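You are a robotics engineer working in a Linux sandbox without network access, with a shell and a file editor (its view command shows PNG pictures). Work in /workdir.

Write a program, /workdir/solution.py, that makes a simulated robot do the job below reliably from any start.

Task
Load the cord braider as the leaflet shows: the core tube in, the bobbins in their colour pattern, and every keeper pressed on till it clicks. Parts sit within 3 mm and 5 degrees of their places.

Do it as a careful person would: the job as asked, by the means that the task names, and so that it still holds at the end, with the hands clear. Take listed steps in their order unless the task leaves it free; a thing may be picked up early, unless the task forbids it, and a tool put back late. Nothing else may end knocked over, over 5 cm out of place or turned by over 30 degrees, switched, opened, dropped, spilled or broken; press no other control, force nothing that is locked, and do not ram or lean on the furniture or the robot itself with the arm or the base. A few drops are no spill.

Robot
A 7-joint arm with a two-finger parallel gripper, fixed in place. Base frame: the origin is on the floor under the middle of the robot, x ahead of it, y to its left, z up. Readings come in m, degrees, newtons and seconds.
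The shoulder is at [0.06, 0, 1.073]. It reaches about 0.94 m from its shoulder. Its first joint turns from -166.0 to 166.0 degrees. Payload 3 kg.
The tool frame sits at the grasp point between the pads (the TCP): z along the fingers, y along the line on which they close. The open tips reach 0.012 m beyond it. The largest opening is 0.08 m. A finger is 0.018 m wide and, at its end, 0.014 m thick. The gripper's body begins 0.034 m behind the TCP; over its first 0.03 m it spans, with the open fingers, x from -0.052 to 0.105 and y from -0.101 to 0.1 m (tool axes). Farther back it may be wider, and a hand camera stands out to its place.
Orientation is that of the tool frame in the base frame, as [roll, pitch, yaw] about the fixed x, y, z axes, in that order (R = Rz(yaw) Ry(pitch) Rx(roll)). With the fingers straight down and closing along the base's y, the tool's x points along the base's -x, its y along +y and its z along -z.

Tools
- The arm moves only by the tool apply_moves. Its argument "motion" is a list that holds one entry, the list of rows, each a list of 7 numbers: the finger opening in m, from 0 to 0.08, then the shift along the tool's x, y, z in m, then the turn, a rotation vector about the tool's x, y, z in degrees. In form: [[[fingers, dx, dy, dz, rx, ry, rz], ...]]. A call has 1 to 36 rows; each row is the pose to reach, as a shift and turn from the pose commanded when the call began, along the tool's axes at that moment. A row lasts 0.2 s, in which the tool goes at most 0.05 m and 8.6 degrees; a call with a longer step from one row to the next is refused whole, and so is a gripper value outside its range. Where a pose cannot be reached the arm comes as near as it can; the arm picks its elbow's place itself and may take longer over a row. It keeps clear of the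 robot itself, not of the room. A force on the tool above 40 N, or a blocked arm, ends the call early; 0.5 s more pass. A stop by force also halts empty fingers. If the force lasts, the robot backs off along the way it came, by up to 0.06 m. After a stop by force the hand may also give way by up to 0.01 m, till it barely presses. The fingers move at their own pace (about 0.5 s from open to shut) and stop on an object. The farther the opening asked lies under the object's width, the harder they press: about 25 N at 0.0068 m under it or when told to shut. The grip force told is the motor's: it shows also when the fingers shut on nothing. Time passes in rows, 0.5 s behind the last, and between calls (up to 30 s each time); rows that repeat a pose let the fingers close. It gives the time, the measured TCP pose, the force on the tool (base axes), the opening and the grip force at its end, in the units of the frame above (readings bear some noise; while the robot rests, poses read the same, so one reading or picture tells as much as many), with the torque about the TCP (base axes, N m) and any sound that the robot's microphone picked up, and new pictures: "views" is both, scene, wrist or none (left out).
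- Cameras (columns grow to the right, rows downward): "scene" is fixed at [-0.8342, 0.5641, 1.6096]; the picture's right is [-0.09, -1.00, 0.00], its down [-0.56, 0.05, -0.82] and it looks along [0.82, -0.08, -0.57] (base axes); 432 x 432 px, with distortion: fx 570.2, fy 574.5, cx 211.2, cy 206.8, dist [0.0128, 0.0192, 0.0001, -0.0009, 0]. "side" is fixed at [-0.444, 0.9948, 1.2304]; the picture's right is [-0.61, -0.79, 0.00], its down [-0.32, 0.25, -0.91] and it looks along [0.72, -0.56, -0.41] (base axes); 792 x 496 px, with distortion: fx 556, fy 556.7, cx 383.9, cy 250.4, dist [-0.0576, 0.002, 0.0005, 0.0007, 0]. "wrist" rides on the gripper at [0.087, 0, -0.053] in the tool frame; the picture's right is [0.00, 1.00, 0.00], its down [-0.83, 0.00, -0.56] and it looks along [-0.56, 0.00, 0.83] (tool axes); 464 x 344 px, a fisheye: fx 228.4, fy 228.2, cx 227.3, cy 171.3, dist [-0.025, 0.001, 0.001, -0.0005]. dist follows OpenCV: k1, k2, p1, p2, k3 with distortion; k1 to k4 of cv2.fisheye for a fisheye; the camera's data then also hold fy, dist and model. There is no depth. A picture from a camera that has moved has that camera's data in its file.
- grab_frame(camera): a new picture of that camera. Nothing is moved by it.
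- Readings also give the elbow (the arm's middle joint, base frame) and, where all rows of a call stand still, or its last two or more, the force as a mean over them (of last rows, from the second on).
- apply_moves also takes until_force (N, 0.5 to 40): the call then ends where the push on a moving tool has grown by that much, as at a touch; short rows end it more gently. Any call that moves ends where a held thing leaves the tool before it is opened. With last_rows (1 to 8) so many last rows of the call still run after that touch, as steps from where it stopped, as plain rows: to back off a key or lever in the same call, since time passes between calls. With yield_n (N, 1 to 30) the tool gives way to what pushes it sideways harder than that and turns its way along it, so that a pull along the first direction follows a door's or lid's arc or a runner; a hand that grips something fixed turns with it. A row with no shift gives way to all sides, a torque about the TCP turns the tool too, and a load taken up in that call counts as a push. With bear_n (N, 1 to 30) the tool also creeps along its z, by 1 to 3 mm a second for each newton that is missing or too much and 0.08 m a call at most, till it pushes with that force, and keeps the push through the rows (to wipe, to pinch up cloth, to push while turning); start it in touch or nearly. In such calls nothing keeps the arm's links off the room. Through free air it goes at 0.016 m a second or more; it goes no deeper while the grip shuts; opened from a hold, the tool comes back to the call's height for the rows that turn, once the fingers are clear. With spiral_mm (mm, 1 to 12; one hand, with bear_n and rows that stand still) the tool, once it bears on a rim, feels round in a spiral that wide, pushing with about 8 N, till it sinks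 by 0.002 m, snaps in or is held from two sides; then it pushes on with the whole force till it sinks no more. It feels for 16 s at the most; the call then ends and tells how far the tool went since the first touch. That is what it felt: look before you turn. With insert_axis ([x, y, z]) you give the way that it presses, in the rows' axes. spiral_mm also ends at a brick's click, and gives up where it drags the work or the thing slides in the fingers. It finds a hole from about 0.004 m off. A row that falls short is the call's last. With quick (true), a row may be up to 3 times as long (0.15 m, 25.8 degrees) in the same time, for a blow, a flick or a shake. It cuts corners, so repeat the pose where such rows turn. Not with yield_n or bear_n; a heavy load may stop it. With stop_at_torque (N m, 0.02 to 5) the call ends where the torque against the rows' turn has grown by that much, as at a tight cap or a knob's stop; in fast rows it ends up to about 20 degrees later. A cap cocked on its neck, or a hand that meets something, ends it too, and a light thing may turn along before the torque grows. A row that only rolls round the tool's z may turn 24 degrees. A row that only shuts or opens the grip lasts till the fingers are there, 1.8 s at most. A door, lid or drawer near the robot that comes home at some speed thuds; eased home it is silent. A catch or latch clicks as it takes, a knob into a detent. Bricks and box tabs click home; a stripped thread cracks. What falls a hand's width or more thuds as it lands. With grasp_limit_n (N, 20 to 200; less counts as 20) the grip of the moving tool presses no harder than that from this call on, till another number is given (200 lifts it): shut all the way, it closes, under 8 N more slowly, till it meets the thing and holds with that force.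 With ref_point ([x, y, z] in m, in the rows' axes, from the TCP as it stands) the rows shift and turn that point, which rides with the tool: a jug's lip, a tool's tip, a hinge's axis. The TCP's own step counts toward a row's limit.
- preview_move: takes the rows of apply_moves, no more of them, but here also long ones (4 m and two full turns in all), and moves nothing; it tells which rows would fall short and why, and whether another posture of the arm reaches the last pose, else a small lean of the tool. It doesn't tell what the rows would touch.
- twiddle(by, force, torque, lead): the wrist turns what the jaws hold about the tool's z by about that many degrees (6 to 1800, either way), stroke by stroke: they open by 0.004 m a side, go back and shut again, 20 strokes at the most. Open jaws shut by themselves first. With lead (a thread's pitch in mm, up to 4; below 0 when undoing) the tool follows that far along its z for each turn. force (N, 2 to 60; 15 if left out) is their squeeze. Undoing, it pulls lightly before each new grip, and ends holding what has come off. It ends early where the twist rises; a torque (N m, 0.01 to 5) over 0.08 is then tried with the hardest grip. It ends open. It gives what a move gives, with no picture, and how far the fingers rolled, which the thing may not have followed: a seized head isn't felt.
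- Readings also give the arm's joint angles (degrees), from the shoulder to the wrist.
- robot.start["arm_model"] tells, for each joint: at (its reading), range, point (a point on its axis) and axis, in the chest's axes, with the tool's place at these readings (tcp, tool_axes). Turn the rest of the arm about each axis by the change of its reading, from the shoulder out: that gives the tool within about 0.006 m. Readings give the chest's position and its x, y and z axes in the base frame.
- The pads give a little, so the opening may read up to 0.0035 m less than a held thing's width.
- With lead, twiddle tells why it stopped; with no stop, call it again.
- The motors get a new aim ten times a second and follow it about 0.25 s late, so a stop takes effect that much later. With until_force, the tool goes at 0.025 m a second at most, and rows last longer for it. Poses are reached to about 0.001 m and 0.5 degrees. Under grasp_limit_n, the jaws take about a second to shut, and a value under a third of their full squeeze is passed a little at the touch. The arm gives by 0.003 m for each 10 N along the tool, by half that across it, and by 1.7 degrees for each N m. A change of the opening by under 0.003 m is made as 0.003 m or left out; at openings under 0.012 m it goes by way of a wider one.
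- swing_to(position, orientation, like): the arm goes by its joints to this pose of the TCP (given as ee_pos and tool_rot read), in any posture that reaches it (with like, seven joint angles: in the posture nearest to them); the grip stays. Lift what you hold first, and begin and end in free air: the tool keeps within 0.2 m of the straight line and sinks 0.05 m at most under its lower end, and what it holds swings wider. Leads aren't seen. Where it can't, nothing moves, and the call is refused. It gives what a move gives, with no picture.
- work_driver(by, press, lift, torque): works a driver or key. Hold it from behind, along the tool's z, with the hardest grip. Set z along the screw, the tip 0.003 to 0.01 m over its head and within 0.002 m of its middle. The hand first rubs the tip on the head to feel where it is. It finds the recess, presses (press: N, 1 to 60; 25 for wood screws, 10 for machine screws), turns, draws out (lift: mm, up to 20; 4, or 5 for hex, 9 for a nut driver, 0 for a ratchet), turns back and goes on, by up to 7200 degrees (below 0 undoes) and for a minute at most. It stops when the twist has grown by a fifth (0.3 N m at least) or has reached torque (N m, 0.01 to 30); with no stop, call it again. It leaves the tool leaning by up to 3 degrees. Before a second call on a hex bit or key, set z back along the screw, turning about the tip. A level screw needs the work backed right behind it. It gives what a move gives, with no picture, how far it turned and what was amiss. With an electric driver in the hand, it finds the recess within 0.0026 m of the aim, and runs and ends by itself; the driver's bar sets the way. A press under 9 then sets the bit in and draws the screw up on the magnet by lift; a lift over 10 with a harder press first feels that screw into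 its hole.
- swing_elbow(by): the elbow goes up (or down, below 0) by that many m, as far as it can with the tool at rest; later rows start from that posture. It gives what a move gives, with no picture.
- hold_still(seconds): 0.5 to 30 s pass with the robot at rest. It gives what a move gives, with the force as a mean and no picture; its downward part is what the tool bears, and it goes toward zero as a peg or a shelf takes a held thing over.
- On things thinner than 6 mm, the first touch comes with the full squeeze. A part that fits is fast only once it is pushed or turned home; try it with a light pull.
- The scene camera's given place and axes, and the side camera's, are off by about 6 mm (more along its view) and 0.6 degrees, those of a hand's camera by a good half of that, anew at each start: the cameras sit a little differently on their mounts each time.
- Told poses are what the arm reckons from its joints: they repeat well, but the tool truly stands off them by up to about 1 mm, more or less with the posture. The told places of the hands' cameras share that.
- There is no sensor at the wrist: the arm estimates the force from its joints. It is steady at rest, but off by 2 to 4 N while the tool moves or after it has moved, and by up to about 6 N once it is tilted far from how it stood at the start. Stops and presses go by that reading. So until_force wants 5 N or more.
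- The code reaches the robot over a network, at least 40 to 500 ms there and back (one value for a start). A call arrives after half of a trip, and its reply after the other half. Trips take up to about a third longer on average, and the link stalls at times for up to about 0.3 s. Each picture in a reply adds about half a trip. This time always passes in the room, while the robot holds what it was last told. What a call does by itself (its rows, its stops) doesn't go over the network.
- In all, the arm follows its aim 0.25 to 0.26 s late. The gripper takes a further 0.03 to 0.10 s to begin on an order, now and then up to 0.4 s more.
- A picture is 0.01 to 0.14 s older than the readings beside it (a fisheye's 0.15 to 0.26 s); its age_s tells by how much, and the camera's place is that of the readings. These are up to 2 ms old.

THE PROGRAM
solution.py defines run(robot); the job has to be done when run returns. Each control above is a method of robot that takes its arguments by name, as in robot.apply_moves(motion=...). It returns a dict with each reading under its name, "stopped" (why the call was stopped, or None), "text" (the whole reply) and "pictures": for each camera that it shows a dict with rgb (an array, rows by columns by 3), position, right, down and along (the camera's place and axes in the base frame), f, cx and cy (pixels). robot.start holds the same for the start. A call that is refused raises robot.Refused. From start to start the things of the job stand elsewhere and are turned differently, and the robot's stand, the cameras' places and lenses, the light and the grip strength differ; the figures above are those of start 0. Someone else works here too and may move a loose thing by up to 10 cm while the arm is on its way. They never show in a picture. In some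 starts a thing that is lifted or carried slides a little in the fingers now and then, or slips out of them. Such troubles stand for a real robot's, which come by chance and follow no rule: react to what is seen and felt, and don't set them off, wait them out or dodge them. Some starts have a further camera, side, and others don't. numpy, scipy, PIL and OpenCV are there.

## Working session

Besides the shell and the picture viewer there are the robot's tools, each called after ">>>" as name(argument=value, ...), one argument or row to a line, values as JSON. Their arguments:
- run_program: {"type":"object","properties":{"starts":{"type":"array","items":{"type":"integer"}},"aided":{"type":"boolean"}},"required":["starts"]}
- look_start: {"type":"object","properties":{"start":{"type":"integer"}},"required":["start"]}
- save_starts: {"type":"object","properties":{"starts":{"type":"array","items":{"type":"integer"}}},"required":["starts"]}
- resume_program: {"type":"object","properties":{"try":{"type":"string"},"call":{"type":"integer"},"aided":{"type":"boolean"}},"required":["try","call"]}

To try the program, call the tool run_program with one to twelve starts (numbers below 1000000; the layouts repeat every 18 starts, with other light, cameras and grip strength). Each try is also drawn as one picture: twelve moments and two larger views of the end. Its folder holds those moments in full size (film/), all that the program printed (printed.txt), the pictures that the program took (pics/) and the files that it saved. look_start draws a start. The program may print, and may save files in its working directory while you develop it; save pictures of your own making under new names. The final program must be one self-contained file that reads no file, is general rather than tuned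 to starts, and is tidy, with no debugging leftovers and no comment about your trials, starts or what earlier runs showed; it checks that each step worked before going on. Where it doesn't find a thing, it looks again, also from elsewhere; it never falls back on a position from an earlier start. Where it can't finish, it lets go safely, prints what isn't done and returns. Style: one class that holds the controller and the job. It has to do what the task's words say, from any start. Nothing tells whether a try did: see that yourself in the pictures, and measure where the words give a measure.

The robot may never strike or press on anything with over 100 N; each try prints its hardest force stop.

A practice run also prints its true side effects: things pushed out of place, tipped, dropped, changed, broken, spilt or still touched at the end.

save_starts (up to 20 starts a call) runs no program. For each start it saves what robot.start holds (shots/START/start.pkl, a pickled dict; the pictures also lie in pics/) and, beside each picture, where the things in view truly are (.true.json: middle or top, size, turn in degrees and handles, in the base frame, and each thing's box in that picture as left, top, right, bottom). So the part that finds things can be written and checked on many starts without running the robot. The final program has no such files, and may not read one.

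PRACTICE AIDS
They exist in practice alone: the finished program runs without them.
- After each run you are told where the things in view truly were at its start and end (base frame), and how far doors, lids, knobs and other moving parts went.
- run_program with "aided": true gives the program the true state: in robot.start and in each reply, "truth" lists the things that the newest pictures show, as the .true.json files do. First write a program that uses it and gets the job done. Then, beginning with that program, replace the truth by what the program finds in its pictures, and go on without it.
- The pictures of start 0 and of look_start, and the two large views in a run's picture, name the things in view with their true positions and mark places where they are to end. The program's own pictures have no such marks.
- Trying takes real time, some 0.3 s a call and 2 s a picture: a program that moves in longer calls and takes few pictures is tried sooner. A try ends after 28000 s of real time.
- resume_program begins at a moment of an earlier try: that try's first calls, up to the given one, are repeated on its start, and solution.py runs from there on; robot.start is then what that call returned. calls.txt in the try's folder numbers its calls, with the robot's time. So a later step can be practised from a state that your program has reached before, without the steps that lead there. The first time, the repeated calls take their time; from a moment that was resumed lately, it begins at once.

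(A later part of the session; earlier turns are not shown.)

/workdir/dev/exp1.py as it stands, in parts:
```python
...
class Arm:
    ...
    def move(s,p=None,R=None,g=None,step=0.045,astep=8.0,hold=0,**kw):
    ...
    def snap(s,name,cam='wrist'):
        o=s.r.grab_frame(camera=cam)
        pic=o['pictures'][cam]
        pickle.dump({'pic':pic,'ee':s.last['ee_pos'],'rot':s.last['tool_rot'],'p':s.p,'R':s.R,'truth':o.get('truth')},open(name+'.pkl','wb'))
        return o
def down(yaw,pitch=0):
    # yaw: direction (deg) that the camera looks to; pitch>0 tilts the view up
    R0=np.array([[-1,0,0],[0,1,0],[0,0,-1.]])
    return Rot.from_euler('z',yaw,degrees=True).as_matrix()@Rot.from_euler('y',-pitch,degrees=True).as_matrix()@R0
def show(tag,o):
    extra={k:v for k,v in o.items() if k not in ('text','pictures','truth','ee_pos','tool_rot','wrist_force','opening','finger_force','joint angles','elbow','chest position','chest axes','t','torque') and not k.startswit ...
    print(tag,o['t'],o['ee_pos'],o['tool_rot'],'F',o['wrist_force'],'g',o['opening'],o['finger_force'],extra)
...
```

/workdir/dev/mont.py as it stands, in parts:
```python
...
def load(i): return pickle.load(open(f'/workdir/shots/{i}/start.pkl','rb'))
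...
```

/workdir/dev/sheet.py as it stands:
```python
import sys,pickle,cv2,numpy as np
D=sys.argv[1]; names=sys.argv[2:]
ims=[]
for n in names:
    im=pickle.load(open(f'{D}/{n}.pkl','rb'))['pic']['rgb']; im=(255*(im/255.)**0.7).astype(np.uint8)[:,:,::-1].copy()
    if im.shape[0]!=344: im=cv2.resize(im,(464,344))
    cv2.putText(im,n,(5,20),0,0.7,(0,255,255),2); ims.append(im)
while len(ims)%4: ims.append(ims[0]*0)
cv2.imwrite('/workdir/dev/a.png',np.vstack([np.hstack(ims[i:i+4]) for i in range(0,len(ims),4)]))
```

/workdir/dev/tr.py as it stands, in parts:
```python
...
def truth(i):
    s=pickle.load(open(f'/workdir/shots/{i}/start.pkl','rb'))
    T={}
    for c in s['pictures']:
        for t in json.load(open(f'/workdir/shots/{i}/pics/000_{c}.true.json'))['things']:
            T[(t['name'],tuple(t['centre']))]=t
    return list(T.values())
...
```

View /workdir/dev/a.png

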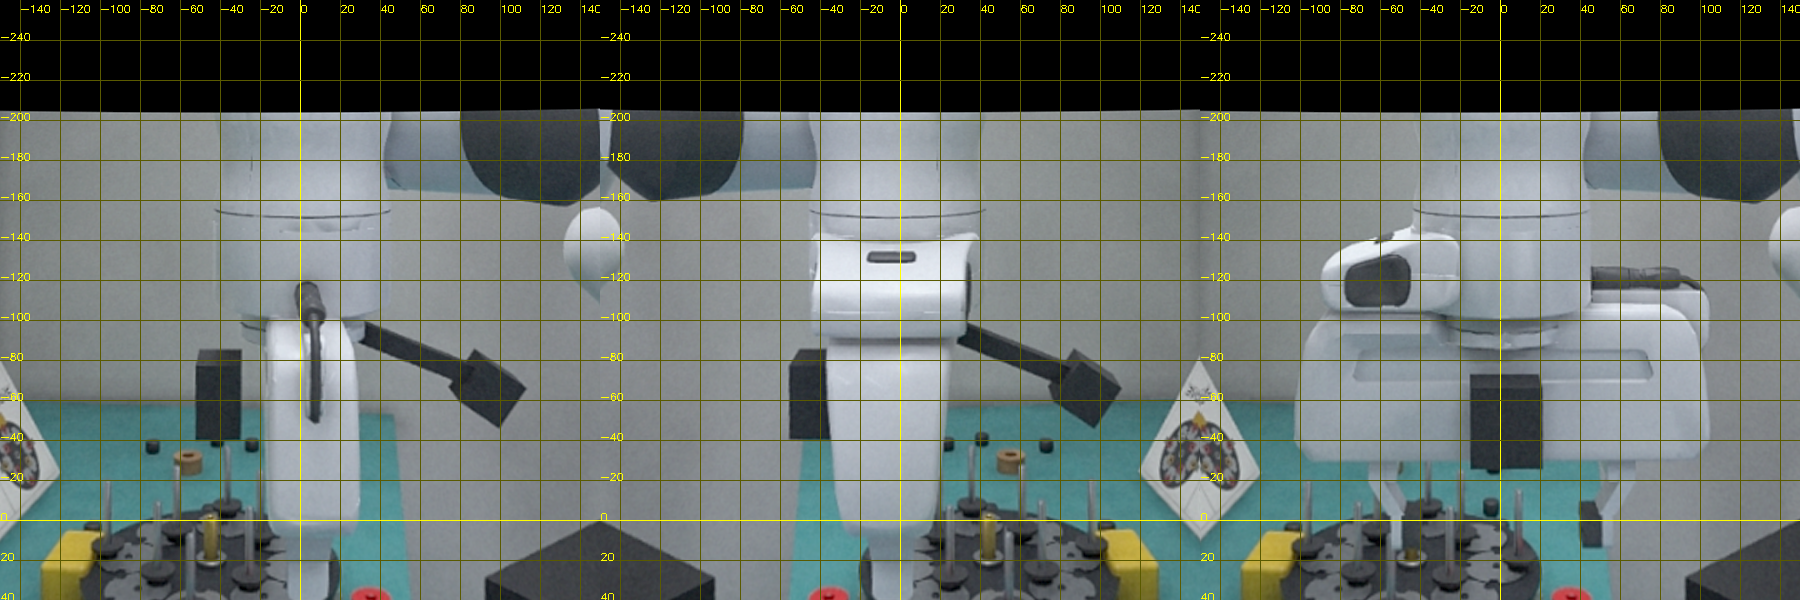

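```bash
cd /workdir && sed -n '1,/^def run/p' dev/exp1.py > solution.py && cat >> solution.py <<'EOF'
    a=Arm(robot)
    def pv(poses):
        rows=[[0.08,*map(float,a.R.T@(np.array(p)-a.p)),*map(float,Rot.from_matrix(a.R.T@R).as_rotvec(degrees=True))] for p,R in poses]
        o=robot.preview_move(motion=[rows]); print({k:v for k,v in o.items() if k!='text'}); print('--')
    a.move([0.25,0.6,0.95],down(72+90))
    pv([([0.25,0.6,0.9],down(72+90))])
    for t in (0,20,30,40):
        print('tilt',t)
        pv([([0.25,0.65,0.93],down(74+180)),([0.3,0.84,0.88],down(74+180,-t)),([0.3,0.84,0.783],down(74+180,-t))])
    pv([([0.25,0.6,0.95],down(74+180)),([0.25,0.6,0.95],down(74+230))])
    pv([([0.1,0.22,0.95],down(74)),([0.1,0.22,0.76],down(74))])
    a.move([0.25,0.65,0.93],down(74+180))
    show('far',a.move([0.3,0.84,0.90],down(74+180,-38),hold=2)); print(a.last['joint angles'])
    show('far',a.move([0.3,0.84,0.85],hold=2)); print(a.last['joint angles']); a.snap('far0')
    show('far',a.move([0.3,0.84,0.787],hold=2,step=0.01,until_force=8)); print(a.last['joint angles']); a.snap('far1'); a.snap('far2','side')
    a.move([0.3,0.84,0.90])
    a.move([0.25,0.65,0.95],down(74+180))
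    a.move([0.25,0.6,1.0],down(74+60))
    B=np.array([0.3029,0.4717,0]); N=np.array([.7071,.7071,0]); E=np.array([.7071,-.7071,0])
    for i,(e,n,y) in enumerate(((-0.35,-0.05,45+30),(-0.3,0.1,45+90),(0.3,-0.05,45),(0.3,0.1,45-90))):
        a.move(B+E*e+N*n+[0,0,1.0],down(y),hold=1); a.snap(f's{i}')
EOF
```

```text
(no output)
```

>>> run_program(
  starts=[0],
)

```text
start 0: the program ran to its end; ended at 46 s after 26 calls; force stops 0; side effects: none; picture: runs/010_start0/film.png
truly, at the start (base frame, m): red bobbin middle [0.028, 0.603, 0.766], turned 7.0 degrees; gold bobbin middle [-0.022, 0.679, 0.766], turned -35.0 degrees; red bobbin middle [0.138, 0.558, 0.766], turned 116.0 degrees; white bobbin middle [0.27, 0.773, 0.766], turned 148.0 degrees; red bobbin middle [0.3, 0.84, 0.766], turned -144.0 degrees; red bobbin middle [0.142, 0.406, 0.766], turned -125.0 degrees; gold bobbin middle [0.065, 0.837, 0.766], turned -92.0 degrees; red bobbin middle [0.08, 0.745, 0.766], turned -165.0 degrees; brass core tube middle [0.602, 0.298, 0.775], turned -45.0 degrees; bobbin keeper middle [0.505, 0.497, 0.748], turned -147.0 degrees; bobbin keeper middle [0.508, 0.188, 0.748], turned -46.0 degrees; bobbin keeper middle [0.692, 0.301, 0.748], turned 161.0 degrees; bobbin keeper middle [0.608, 0.183, 0.748], turned -7.0 degrees; bobbin keeper middle [0.656, 0.211, 0.748], turned 30.0 degrees; bobbin keeper middle [0.41, 0.276, 0.748], turned 50.0 degrees; bobbin keeper middle [0.459, 0.363, 0.748], turned -97.0 degrees
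truly, at the end (base frame, m): red bobbin middle [0.028, 0.603, 0.766], turned 7.0 degrees; gold bobbin middle [-0.022, 0.679, 0.766], turned -35.0 degrees; red bobbin middle [0.138, 0.558, 0.766], turned 116.0 degrees; white bobbin middle [0.27, 0.773, 0.766], turned 148.0 degrees; red bobbin middle [0.3, 0.84, 0.766], turned -144.0 degrees; red bobbin middle [0.142, 0.406, 0.766], turned -125.0 degrees; gold bobbin middle [0.065, 0.837, 0.766], turned -92.0 degrees; red bobbin middle [0.08, 0.745, 0.766], turned -165.0 degrees; brass core tube middle [0.602, 0.298, 0.775], turned -45.0 degrees; bobbin keeper middle [0.505, 0.497, 0.748], turned -147.0 degrees; bobbin keeper middle [0.508, 0.188, 0.748], turned -46.0 degrees; bobbin keeper middle [0.692, 0.301, 0.748], turned 161.0 degrees; bobbin keeper middle [0.608, 0.183, 0.748], turned -7.0 degrees; bobbin keeper middle [0.656, 0.211, 0.748], turned 30.0 degrees; bobbin keeper middle [0.41, 0.276, 0.748], turned 50.0 degrees; bobbin keeper middle [0.459, 0.363, 0.748], turned -97.0 degrees
{'stopped': None, 'every row is in reach': '', 'pictures': {}}
--
tilt 0
{'stopped': None, 'would fall short': 'row 2, 3 (row 2: the arm is stretched; short by 0.069 m and 0.0 degrees; no clear posture reaches the last pose from here)', 'pictures': {}}
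--
tilt 20
{'stopped': None, 'would fall short': 'row 3 (row 3: the arm is stretched; short by 0.085 m and 0.0 degrees; no clear posture reaches the last pose from here)', 'pictures': {}}
--
tilt 30
{'stopped': None, 'every row is in reach': '', 'pictures': {}}
--
tilt 40
{'stopped': None, 'every row is in reach': '', 'pictures': {}}
--
{'stopped': None, 'every row is in reach': '', 'pictures': {}}
--
{'stopped': None, 'would fall short': "row 1, 2 (row 1: the arm would meet the robot's body; short by 0.028 m and 6.0 degrees; another posture of the arm reaches the last pose)", 'pictures': {}}
--
far 14.3 [0.2999, 0.8398, 0.9005] [-179.9, -38.0, 73.9] F [-0.4, -1.5, 0.8] g 0.08 0.1 {'mean force': [0.13, -0.54, 0.86]}
[70.3, 59.8, 5.1, 65.0, -9.4, 17.4, -174.6]
far 16.1 [0.3001, 0.8404, 0.8506] [-179.9, -38.0, 73.9] F [0.2, -2.0, 1.2] g 0.08 0.0 {'mean force': [0.15, -1.89, 0.91]}
[70.4, 66.0, 5.1, 61.3, -10.5, 14.9, -173.9]
far 20.7 [0.3003, 0.8403, 0.7884] [-179.9, -37.7, 74.0] F [0.6, 0.5, 6.0] g 0.08 0.1 {'mean force': [0.64, -0.14, 5.98]}
[70.5, 75.3, 5.4, 53.4, -11.5, 13.8, -173.6]
```

```bash
cd /workdir && D=$(ls -d runs/*|tail -1); cut -c1-700 $D/printed.txt; python3 dev/sheet.py $D far0 far1 far2 s0 s1 s2 s3
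```

```text
{'stopped': None, 'every row is in reach': '', 'pictures': {}}
--
tilt 0
{'stopped': None, 'would fall short': 'row 2, 3 (row 2: the arm is stretched; short by 0.069 m and 0.0 degrees; no clear posture reaches the last pose from here)', 'pictures': {}}
--
tilt 20
{'stopped': None, 'would fall short': 'row 3 (row 3: the arm is stretched; short by 0.085 m and 0.0 degrees; no clear posture reaches the last pose from here)', 'pictures': {}}
--
tilt 30
{'stopped': None, 'every row is in reach': '', 'pictures': {}}
--
tilt 40
{'stopped': None, 'every row is in reach': '', 'pictures': {}}
--
{'stopped': None, 'every row is in reach': '', 'pictures': {}}
--
{'stopped': None, 'would fall short': "row 1, 2 (row 1: the arm would meet the robot's body; short by 0.028 m and 6.0 degrees; another posture of the arm reaches the last pose)", 'pictures': {}}
--
far 14.3 [0.2999, 0.8398, 0.9005] [-179.9, -38.0, 73.9] F [-0.4, -1.5, 0.8] g 0.08 0.1 {'mean force': [0.13, -0.54, 0.86]}
[70.3, 59.8, 5.1, 65.0, -9.4, 17.4, -174.6]
far 16.1 [0.3001, 0.8404, 0.8506] [-179.9, -38.0, 73.9] F [0.2, -2.0, 1.2] g 0.08 0.0 {'mean force': [0.15, -1.89, 0.91]}
[70.4, 66.0, 5.1, 61.3, -10.5, 14.9, -173.9]
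far 20.7 [0.3003, 0.8403, 0.7884] [-179.9, -37.7, 74.0] F [0.6, 0.5, 6.0] g 0.08 0.1 {'mean force': [0.64, -0.14, 5.98]}
[70.5, 75.3, 5.4, 53.4, -11.5, 13.8, -173.6]
```

View /workdir/dev/a.png

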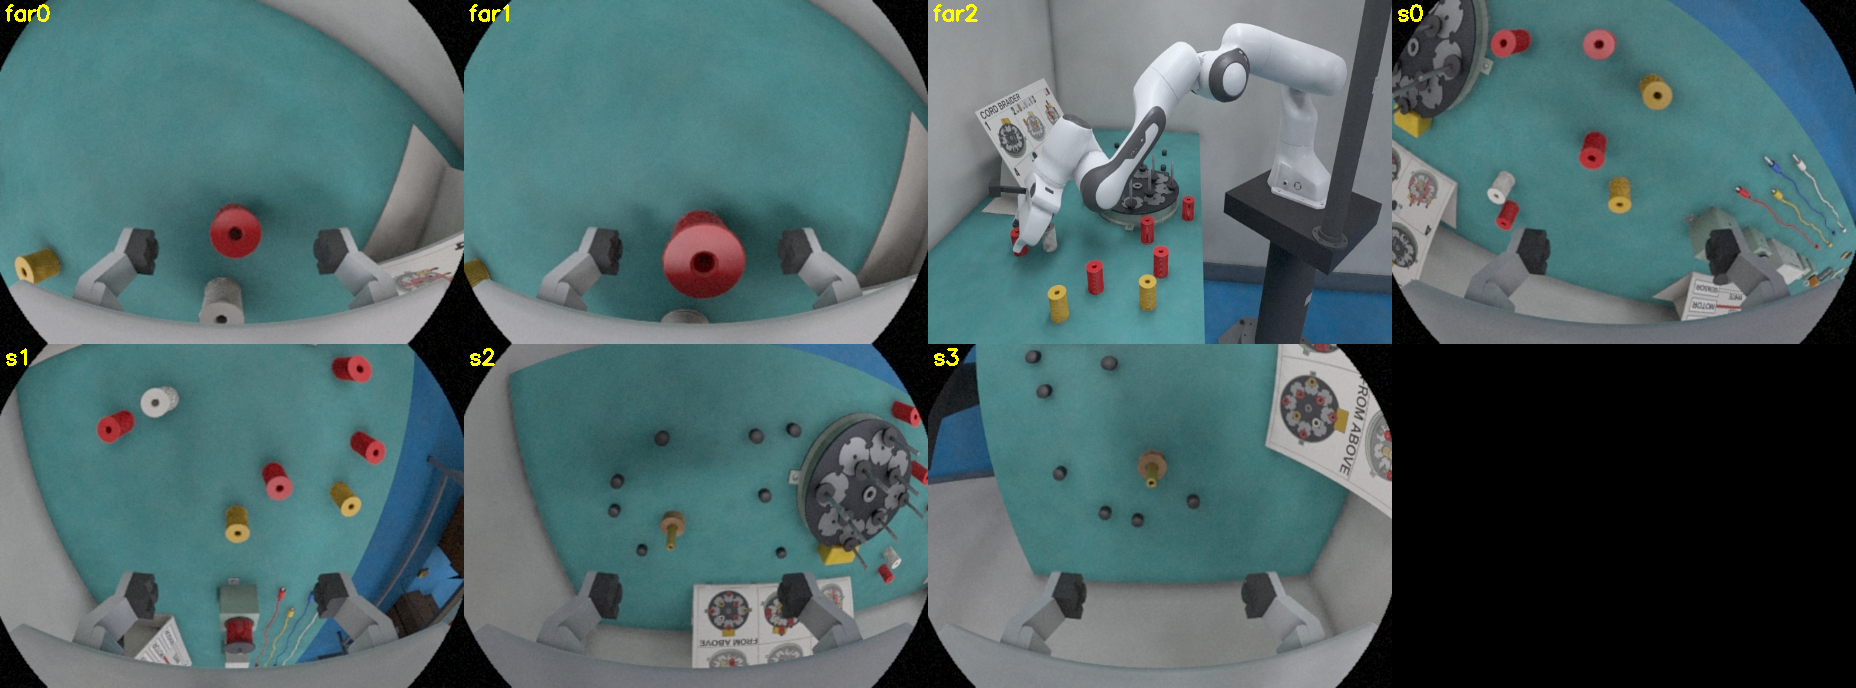

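```bash
cd /workdir && df -h . | tail -1 && cat > dev/plan0.py <<'EOF'
import sys; sys.path.insert(0,'/workdir/dev')
import numpy as np, pickle
from base import down; from tr import truth
out=pickle.load(open('/workdir/dev/braiders.pkl','rb'))
S=np.array([0.06,0,1.073])
def boxes(g):
    h=g/2
    B=[((-.022,-.102,-.06),(.022,.102,-.034)),((-.032,-.102,-.1),(.032,.102,-.06)),((-.053,-.018,-.085),(-.02,.018,-.042)),((.072,-.018,-.09),(.113,.018,-.045)),((.03,-.008,-.1),(.08,.008,-.068)),((-.045,-.092,-.16),(.045,.102,-.1)),((-.046,-.046,-.27),(.046,.046,-.16))]
    for s in (1,-1):
        for (x,y0,y1,z0,z1) in ((.009,h,h+.015,-.008,.012),(.0105,h+.003,h+.027,-.034,-.008)):
            B.append(((-x,min(s*y0,s*y1),z0),(x,max(s*y0,s*y1),z1)))
    return np.array(B)
def cyl(c,r,z0,z1,d=0.006):
    P=[]
    n=max(8,int(2*np.pi*r/d)); t=np.arange(n)*2*np.pi/n
    for z in np.linspace(z0,z1,int((z1-z0)/0.01)+2): P.append(np.c_[c[0]+r*np.cos(t),c[1]+r*np.sin(t),t*0+z])
    for q in np.arange(r-0.012,0,-0.012):
        n=max(4,int(2*np.pi*q/0.012)); t=np.arange(n)*2*np.pi/n; P.append(np.c_[c[0]+q*np.cos(t),c[1]+q*np.sin(t),t*0+z1])
    return np.vstack(P)
def seg(P,a,b):
    t=np.clip((P-a)@(b-a)/((b-a)@(b-a)),0,1); return np.linalg.norm(P-a-t[:,None]*(b-a),axis=1)
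def wrist(p,R):
    z=R[:,2]; F=p-0.207*z; u=S-F; u-=z*(u@z); u/=np.linalg.norm(u); return F+0.088*u,np.cross(z,u)
def clear(p,R,g,P):
    B=boxes(g); Q=(P-p)@R; c=B.mean(1); h=(B[:,1]-B[:,0])/2
    d=np.abs(Q[:,None]-c)-h; d=np.linalg.norm(np.maximum(d,0),axis=2)+np.minimum(d.max(2),0)
    low=(p[2]+c@R[2]-h@np.abs(R[2]))[:7].min()-0.74
    W,ax=wrist(p,R)
    return min(d.min(),low,seg(P,W-.08*ax,W+.08*ax).min()-.055,seg(P,W,W+(S-W)*.4).min()-.06),np.linalg.norm(W-S)
def world(C,a,loaded):
    N=np.array([np.cos(a),np.sin(a)]);E=np.array([N[1],-N[0]]); P=[cyl(C,0.131,0.74,0.784)]
    for k in range(8):
        q=C+(0.0625 if k%2 else 0.1075)*np.array([np.cos(a+k*np.pi/4),np.sin(a+k*np.pi/4)])
        P+=[cyl(q,0.018,0.79,0.848 if loaded else 0.796),cyl(q,0.0105 if loaded else 0.004,0.79,0.867 if loaded else 0.86)]
    P.append(np.array([[*(C+N*n+E*e),z] for n in np.linspace(.115,.172,7) for e in np.linspace(-.04,.04,9) for z in (.76,.78,.795)]))
    P.append(np.array([[*(C+N*(.255+(z-.74)*.49)+E*e),z] for e in np.linspace(-.19,.26,40) for z in np.linspace(.74,1.01,25)]))
    return np.vstack(P)
def best(t,P):
    r=t['size'][0]/2; c=np.array(t['centre']); az=np.degrees(np.arctan2(c[1],c[0]-.06)); P=P[np.linalg.norm(P[:,:2]-c[:2],axis=1)<0.33]
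    res=(-9,)
    for tilt in (0,10,-10,20,-20,27,-27,35,-35,42,-42,50,-50):
        th=np.radians(tilt); z=max(t['foot_top_z'][1]-0.008,0.744+0.012*np.cos(th)+0.009*abs(np.sin(th)))
        for y in range(-105,200,15):
            R=down(az+y,tilt); p=np.r_[c[:2],z]
            if np.linalg.norm(wrist(p,R)[0]-S)>0.712: continue
            cl,re=clear(p,R,2*r+0.012,P)
            if cl>res[0]+0.001: res=(cl,tilt,y,re)
        if res[0]>0.006: break
    return res
if __name__=='__main__':
  for i in range(18):
    c=[out[j]['wrist'] for j in (i,i+18) if out[j]['wrist'][0]>0.55]
    C=np.mean([v[1:3] for v in c],0); a=np.radians(out[i]['scene'][3]); T=truth(i); line=[]
    for t in T:
        keeper='keeper' in t['name']
        O=np.vstack([cyl(u['centre'],u['size'][0]/2,0.74,u['foot_top_z'][1]) for u in T if u is not t and (not keeper or 'keeper' in u['name'])])
        b=best(t,np.vstack([O,world(C,a,True)]))
        if b[0]<0.006 or b[1]!=0:
            s=f"{t['name'][:3]} r{np.linalg.norm(t['centre'][:2]-C):.3f} {np.round(b,3).tolist()}"
            if b[0]<0.006: s+=' BARE '+str(np.round(best(t,np.vstack([O,world(C,a,False)])),3).tolist())
            line.append(s)
    print(i,'; '.join(line),flush=True)
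EOF
time python3 dev/plan0.py
```

```text
/dev/vda        252G  1.6G   80G   2% /
0 whi r0.299 [0.044, 10.0, -15.0, 0.687]; red r0.364 [0.002, 42.0, -30.0, 0.706] BARE [0.002, 42.0, -30.0, 0.706]; gol r0.431 [0.027, 20.0, -30.0, 0.702]
1 red r0.205 [0.009, 10.0, 60.0, 0.7]; gol r0.288 [0.025, 20.0, 15.0, 0.709]; bob r0.170 [0.011, 10.0, 105.0, 0.63]; bob r0.326 [0.017, 10.0, 0.0, 0.67]
2 red r0.382 [0.036, 10.0, 45.0, 0.709]; red r0.435 [0.052, 10.0, -60.0, 0.709]
3 red r0.436 [0.026, 10.0, -15.0, 0.704]; gol r0.208 [0.006, 10.0, -15.0, 0.7]; bob r0.173 [0.013, 10.0, 105.0, 0.485]
4 bob r0.402 [0.042, 10.0, 30.0, 0.707]; bob r0.189 [-0.003, -20.0, -30.0, 0.679] BARE [0.002, -20.0, 15.0, 0.686]; bob r0.157 [0.006, 27.0, -15.0, 0.244] BARE [0.007, -10.0, 195.0, 0.26]
5 red r0.185 [0.011, 10.0, -105.0, 0.635]; whi r0.375 [0.033, 10.0, 0.0, 0.711]; bob r0.486 [0.034, 10.0, 15.0, 0.707]
6 bob r0.144 [0.001, 0.0, 45.0, 0.354] BARE [0.002, 0.0, 30.0, 0.354]
7 
8 whi r0.319 [0.047, 10.0, -30.0, 0.693]; bob r0.216 [0.01, -10.0, 0.0, 0.699]
9 gol r0.331 [0.034, 10.0, 60.0, 0.709]; red r0.159 [0.001, -27.0, 45.0, 0.7] BARE [0.001, -27.0, 45.0, 0.7]; bob r0.163 [0.008, 20.0, -15.0, 0.285]
10 whi r0.383 [0.037, 20.0, 45.0, 0.703]; bob r0.183 [0.009, 10.0, 120.0, 0.455]; bob r0.408 [0.042, 10.0, 30.0, 0.705]
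11 whi r0.166 [0.014, 10.0, -15.0, 0.299]; red r0.370 [0.025, 20.0, 15.0, 0.693]; bob r0.151 [0.001, -50.0, 195.0, 0.293] BARE [0.008, 27.0, 0.0, 0.286]; bob r0.204 [0.008, -10.0, 0.0, 0.704]
12 red r0.298 [0.012, -27.0, 180.0, 0.712]; red r0.373 [0.026, 27.0, 0.0, 0.706]; bob r0.155 [0.005, -50.0, 150.0, 0.335] BARE [0.01, 20.0, -30.0, 0.35]; bob r0.183 [0.011, 10.0, 120.0, 0.703]; bob r0.243 [0.007, 10.0, 0.0, 0.695]
13 gol r0.366 [0.065, 10.0, -60.0, 0.711]
14 bob r0.158 [0.006, 27.0, -45.0, 0.234] BARE [0.012, 20.0, -30.0, 0.232]
15 red r0.151 [0.007, -27.0, 45.0, 0.556]; bob r0.194 [0.008, -20.0, 0.0, 0.643]
16 whi r0.269 [0.011, 20.0, 0.0, 0.696]; red r0.449 [0.028, -20.0, 180.0, 0.711]; red r0.366 [0.007, -35.0, 180.0, 0.711]
17 red r0.396 [0.043, 10.0, -30.0, 0.711]; red r0.434 [0.055, 10.0, -75.0, 0.712]; bob r0.371 [0.004, -50.0, -90.0, 0.656] BARE [0.004, -50.0, -90.0, 0.656]; bob r0.201 [0.008, -10.0, -30.0, 0.583]
real	0m33.105s
user	0m28.531s
sys	0m4.321s
```

```bash
cd /workdir; ls; ls dev runs; cat dev/base.py dev/cam.py dev/findb.py dev/tr.py dev/mont.py
```

```text
dev
pics
runs
shots
solution.py
start0
dev:
a.png
b.png
ba.pkl
ba.py
base.py
braiders.pkl
cam.py
exp1.py
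findb.py
m_scene_0.png
m_scene_1.png
m_side_0.png
m_side_1.png
m_side_2.png
m_wrist_0.png
m_wrist_1.png
map.py
mont.py
plan0.py
sheet.py
tr.py
v1.py
v2.py
v3.py
v4.py
v5.py

runs:
002_start4
003_start0
005_start0
006_start0
007_start0
008_start0
009_start0
010_start0
import numpy as np, cv2, pickle
from scipy.spatial.transform import Rotation as Rot
def rpy(r): return Rot.from_euler('xyz',r,degrees=True).as_matrix()
class Arm:
    def __init__(s,robot):
        s.r=robot; s.last=robot.start
        s.p=np.array(robot.start['ee_pos'],float); s.R=rpy(robot.start['tool_rot']); s.g=robot.start['opening']
        s.n=0
    def move(s,p=None,R=None,g=None,step=0.045,astep=8.0,hold=0,**kw):
        p=s.p if p is None else np.array(p,float); R=s.R if R is None else R
        g=s.g if g is None else g
        d=s.R.T@(p-s.p); w=Rot.from_matrix(s.R.T@R).as_rotvec(degrees=True)
        n=int(max(1,np.ceil(np.linalg.norm(d)/step),np.ceil(np.linalg.norm(w)/astep)))
        if n+hold>36:
            f=0.5
            s.move(s.p+(p-s.p)*f,s.R@Rot.from_rotvec(w*f,degrees=True).as_matrix(),g,step,astep)
            return s.move(p,R,g,step,astep,hold,**kw)
        rows=[[g,*(d*(i+1)/n),*(w*(i+1)/n)] for i in range(n)]
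        rows+= [rows[-1]]*hold
        rows=[[float(x) for x in r] for r in rows]
        o=s.r.apply_moves(motion=[rows],**kw)
        s.last=o; s.g=g
        if o['stopped']:
            s.p=np.array(o['ee_pos'],float); s.R=rpy(o['tool_rot'])
        else:
            s.p=p; s.R=R
        return o
    def snap(s,name,cam='wrist'):
        o=s.r.grab_frame(camera=cam)
        pic=o['pictures'][cam]
        pickle.dump({'pic':pic,'ee':s.last['ee_pos'],'rot':s.last['tool_rot'],'p':s.p,'R':s.R,'truth':o.get('truth')},open(name+'.pkl','wb'))
        return o
def down(yaw,pitch=0):
    # yaw: direction (deg) that the camera looks to; pitch>0 tilts the view up
    R0=np.array([[-1,0,0],[0,1,0],[0,0,-1.]])
    return Rot.from_euler('z',yaw,degrees=True).as_matrix()@Rot.from_euler('y',-pitch,degrees=True).as_matrix()@R0
import numpy as np, cv2
def axes(c): return np.array([c['right'],c['down'],c['along']],float)
def project(c,P):
    P=np.asarray(P,float); q=(P-np.array(c['position']))@axes(c).T
    k=c['dist']
    if c['model']=='fisheye':
        r=np.hypot(q[...,0],q[...,1]); th=np.arctan2(r,q[...,2]); t2=th*th
        d=th*(1+t2*(k[0]+t2*(k[1]+t2*(k[2]+t2*k[3]))))/np.maximum(r,1e-12)
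        x,y=q[...,0]*d,q[...,1]*d
    else:
        a,b=q[...,0]/q[...,2],q[...,1]/q[...,2]; r2=a*a+b*b
        d=1+r2*(k[0]+r2*(k[1]+r2*k[4]))
        x=a*d+2*k[2]*a*b+k[3]*(r2+2*a*a); y=b*d+k[2]*(r2+2*b*b)+2*k[3]*a*b
    return np.stack([c['f']*x+c['cx'],c['fy']*y+c['cy']],-1)
def ray(c,uv):
    uv=np.asarray(uv,float); x=(uv[...,0]-c['cx'])/c['f']; y=(uv[...,1]-c['cy'])/c['fy']; k=c['dist']
    if c['model']=='fisheye':
        rd=np.hypot(x,y); th=rd.copy()
        for _ in range(10):
            t2=th*th; th=rd/(1+t2*(k[0]+t2*(k[1]+t2*(k[2]+t2*k[3]))))
        s=np.sin(th)/np.maximum(rd,1e-12); q=np.stack([x*s,y*s,np.cos(th)],-1)
    else:
        a,b=x.copy(),y.copy()
        for _ in range(10):
            r2=a*a+b*b; d=1+r2*(k[0]+r2*(k[1]+r2*k[4]))
            a,b=(x-2*k[2]*a*b-k[3]*(r2+2*a*a))/d,(y-k[2]*(r2+2*b*b)-2*k[3]*a*b)/d
        q=np.stack([a,b,np.ones_like(a)],-1); q/=np.linalg.norm(q,axis=-1,keepdims=True)
    return q@axes(c)
def hit(c,uv,z):
    d=ray(c,uv); o=np.array(c['position']); return o+d*((z-o[2])/d[...,2])[...,None]
def plane(c,o,ex,ey,w,h,res,interp=cv2.INTER_CUBIC):
    u=(np.arange(int(w/res))+.5)*res-w/2; v=(np.arange(int(h/res))+.5)*res-h/2
    P=np.array(o)+u[None,:,None]*np.array(ex)+v[:,None,None]*np.array(ey)
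    uv=project(c,P).astype(np.float32)
    return cv2.remap(c['rgb'],uv[...,0],uv[...,1],interp)
def tri(cs,uvs):
    A=np.zeros((3,3));b=np.zeros(3)
    for c,uv in zip(cs,uvs):
        d=ray(c,np.array(uv,float));M=np.eye(3)-np.outer(d,d);A+=M;b+=M@np.array(c['position'])
    return np.linalg.solve(A,b)
import sys; sys.path.insert(0,'/workdir/dev')
from cam import *; from mont import load; from tr import truth; import pickle
def template(a,res):
    n=int(0.13/res); u=np.arange(-n,n+1)*res; X,Y=np.meshgrid(u,u); t=np.zeros(X.shape,np.float32)
    for k in range(8):
        b=a+k*np.pi/4; t[np.hypot(X-0.085*np.cos(b),Y-0.085*np.sin(b))<0.030]=1
    t[(np.hypot(X,Y)<0.015)&(np.hypot(X,Y)>0.008)]=1
    m=np.hypot(X,Y)<0.128
    return cv2.GaussianBlur(t,(0,0),0.8),m.astype(np.float32)
def find(c,z=0.783,res=0.004):
    xs=np.arange(-0.4,1.1,res); ys=np.arange(-1.0,1.0,res); X,Y=np.meshgrid(xs,ys)
    P=np.stack([X,Y,X*0+z],-1); uv=project(c,P).astype(np.float32)
    uv[((P-c['position'])@c['along'])<0.02]=-9
    im=cv2.remap(c['rgb'],uv[...,0],uv[...,1],cv2.INTER_LINEAR).astype(np.float32)
    g=np.log(im.min(2)+12); 
    best=(-1,)
    for a in np.radians(np.arange(0,45,5)):
        t,m=template(a,res); t=(t-(t*m).sum()/m.sum())*m; t/=np.linalg.norm(t)
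        num=cv2.filter2D(g,-1,t); s1=cv2.filter2D(g,-1,m); s2=cv2.filter2D(g*g,-1,m)
        sc=num/np.sqrt(np.maximum(s2-s1*s1/m.sum(),0)+m.sum()*0.01)
        i=np.unravel_index(sc.argmax(),sc.shape)
        if sc[i]>best[0]: best=(sc[i],X[i],Y[i],a)
    s,x,y,a=best
    yel=[]
    for k in range(8):
        b=a+k*np.pi/4; e=np.array([np.cos(b),np.sin(b),0]); f=np.array([-e[1],e[0],0])
        p=plane(c,np.array([x,y,z])+e*0.145,e,f,0.03,0.06,0.004).astype(float)
        yel.append(np.mean((p[...,0]-p[...,2])/(p.sum(2)+10)>0.25)*np.mean(p[...,1]>0.55*p[...,0]))
    return s,x,y,(np.degrees(a)+45*np.argmax(yel)+180)%360-180,max(yel),sorted(yel)[-2]
if __name__=='__main__':
    out={}
    for i in list(range(37)):
        s=load(i); r={k:find(c) for k,c in s['pictures'].items()}
        print(i,' | '.join(' '.join(f'{v:.2f}' if j not in (1,2) else f'{v:.3f}' for j,v in enumerate(x)) for k,x in r.items()))
        out[i]=r
    pickle.dump(out,open('/workdir/dev/braiders.pkl','wb'))
import pickle,json,numpy as np
def truth(i):
    s=pickle.load(open(f'/workdir/shots/{i}/start.pkl','rb'))
    T={}
    for c in s['pictures']:
        for t in json.load(open(f'/workdir/shots/{i}/pics/000_{c}.true.json'))['things']:
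            T[(t['name'],tuple(t['centre']))]=t
    return list(T.values())
if __name__=='__main__':
  for i in list(range(37))+[54]:
    s=pickle.load(open(f'/workdir/shots/{i}/start.pkl','rb'))
    T=truth(i)
    d=lambda t: np.hypot(t['centre'][0]-.06,t['centre'][1])
    b=sorted(d(t) for t in T if t['name'].endswith(' bobbin')); k=sorted(d(t) for t in T if 'keeper' in t['name']); c=[d(t) for t in T if 'tube' in t['name']]
    print(i,list(s['pictures']),len(T),'bob',np.round(b[:1]+b[-3:],3),'keep',np.round(k[:1]+k[-2:],3),'tube',np.round(c,3),s['ee_pos'], T[0]['foot_top_z'])
import pickle, cv2, numpy as np, sys, json
def load(i): return pickle.load(open(f'/workdir/shots/{i}/start.pkl','rb'))
if __name__=='__main__':
    for cam,cols in (('scene',3),('wrist',3),('side',2)):
        ims=[]
        for i in range(18):
            s=load(i)
            im=s['pictures'][cam]['rgb'][:,:,::-1].copy() if cam in s['pictures'] else None
            if im is None: print('no',cam,i); continue
            cv2.putText(im,str(i),(5,20),0,0.7,(0,255,255),2)
            ims.append(im)
        print(cam,[im.shape for im in ims])
        H=max(im.shape[0] for im in ims);W=max(im.shape[1] for im in ims)
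        ims=[cv2.copyMakeBorder(im,0,H-im.shape[0],0,W-im.shape[1],0) for im in ims]
        n=cols*3
        for k in range(0,len(ims),n):
            ch=ims[k:k+n]
            while len(ch)%cols: ch.append(np.zeros_like(ch[0]))
            cv2.imwrite(f'/workdir/dev/m_{cam}_{k//n}.png',np.vstack([np.hstack(ch[j:j+cols]) for j in range(0,len(ch),cols)]))
```

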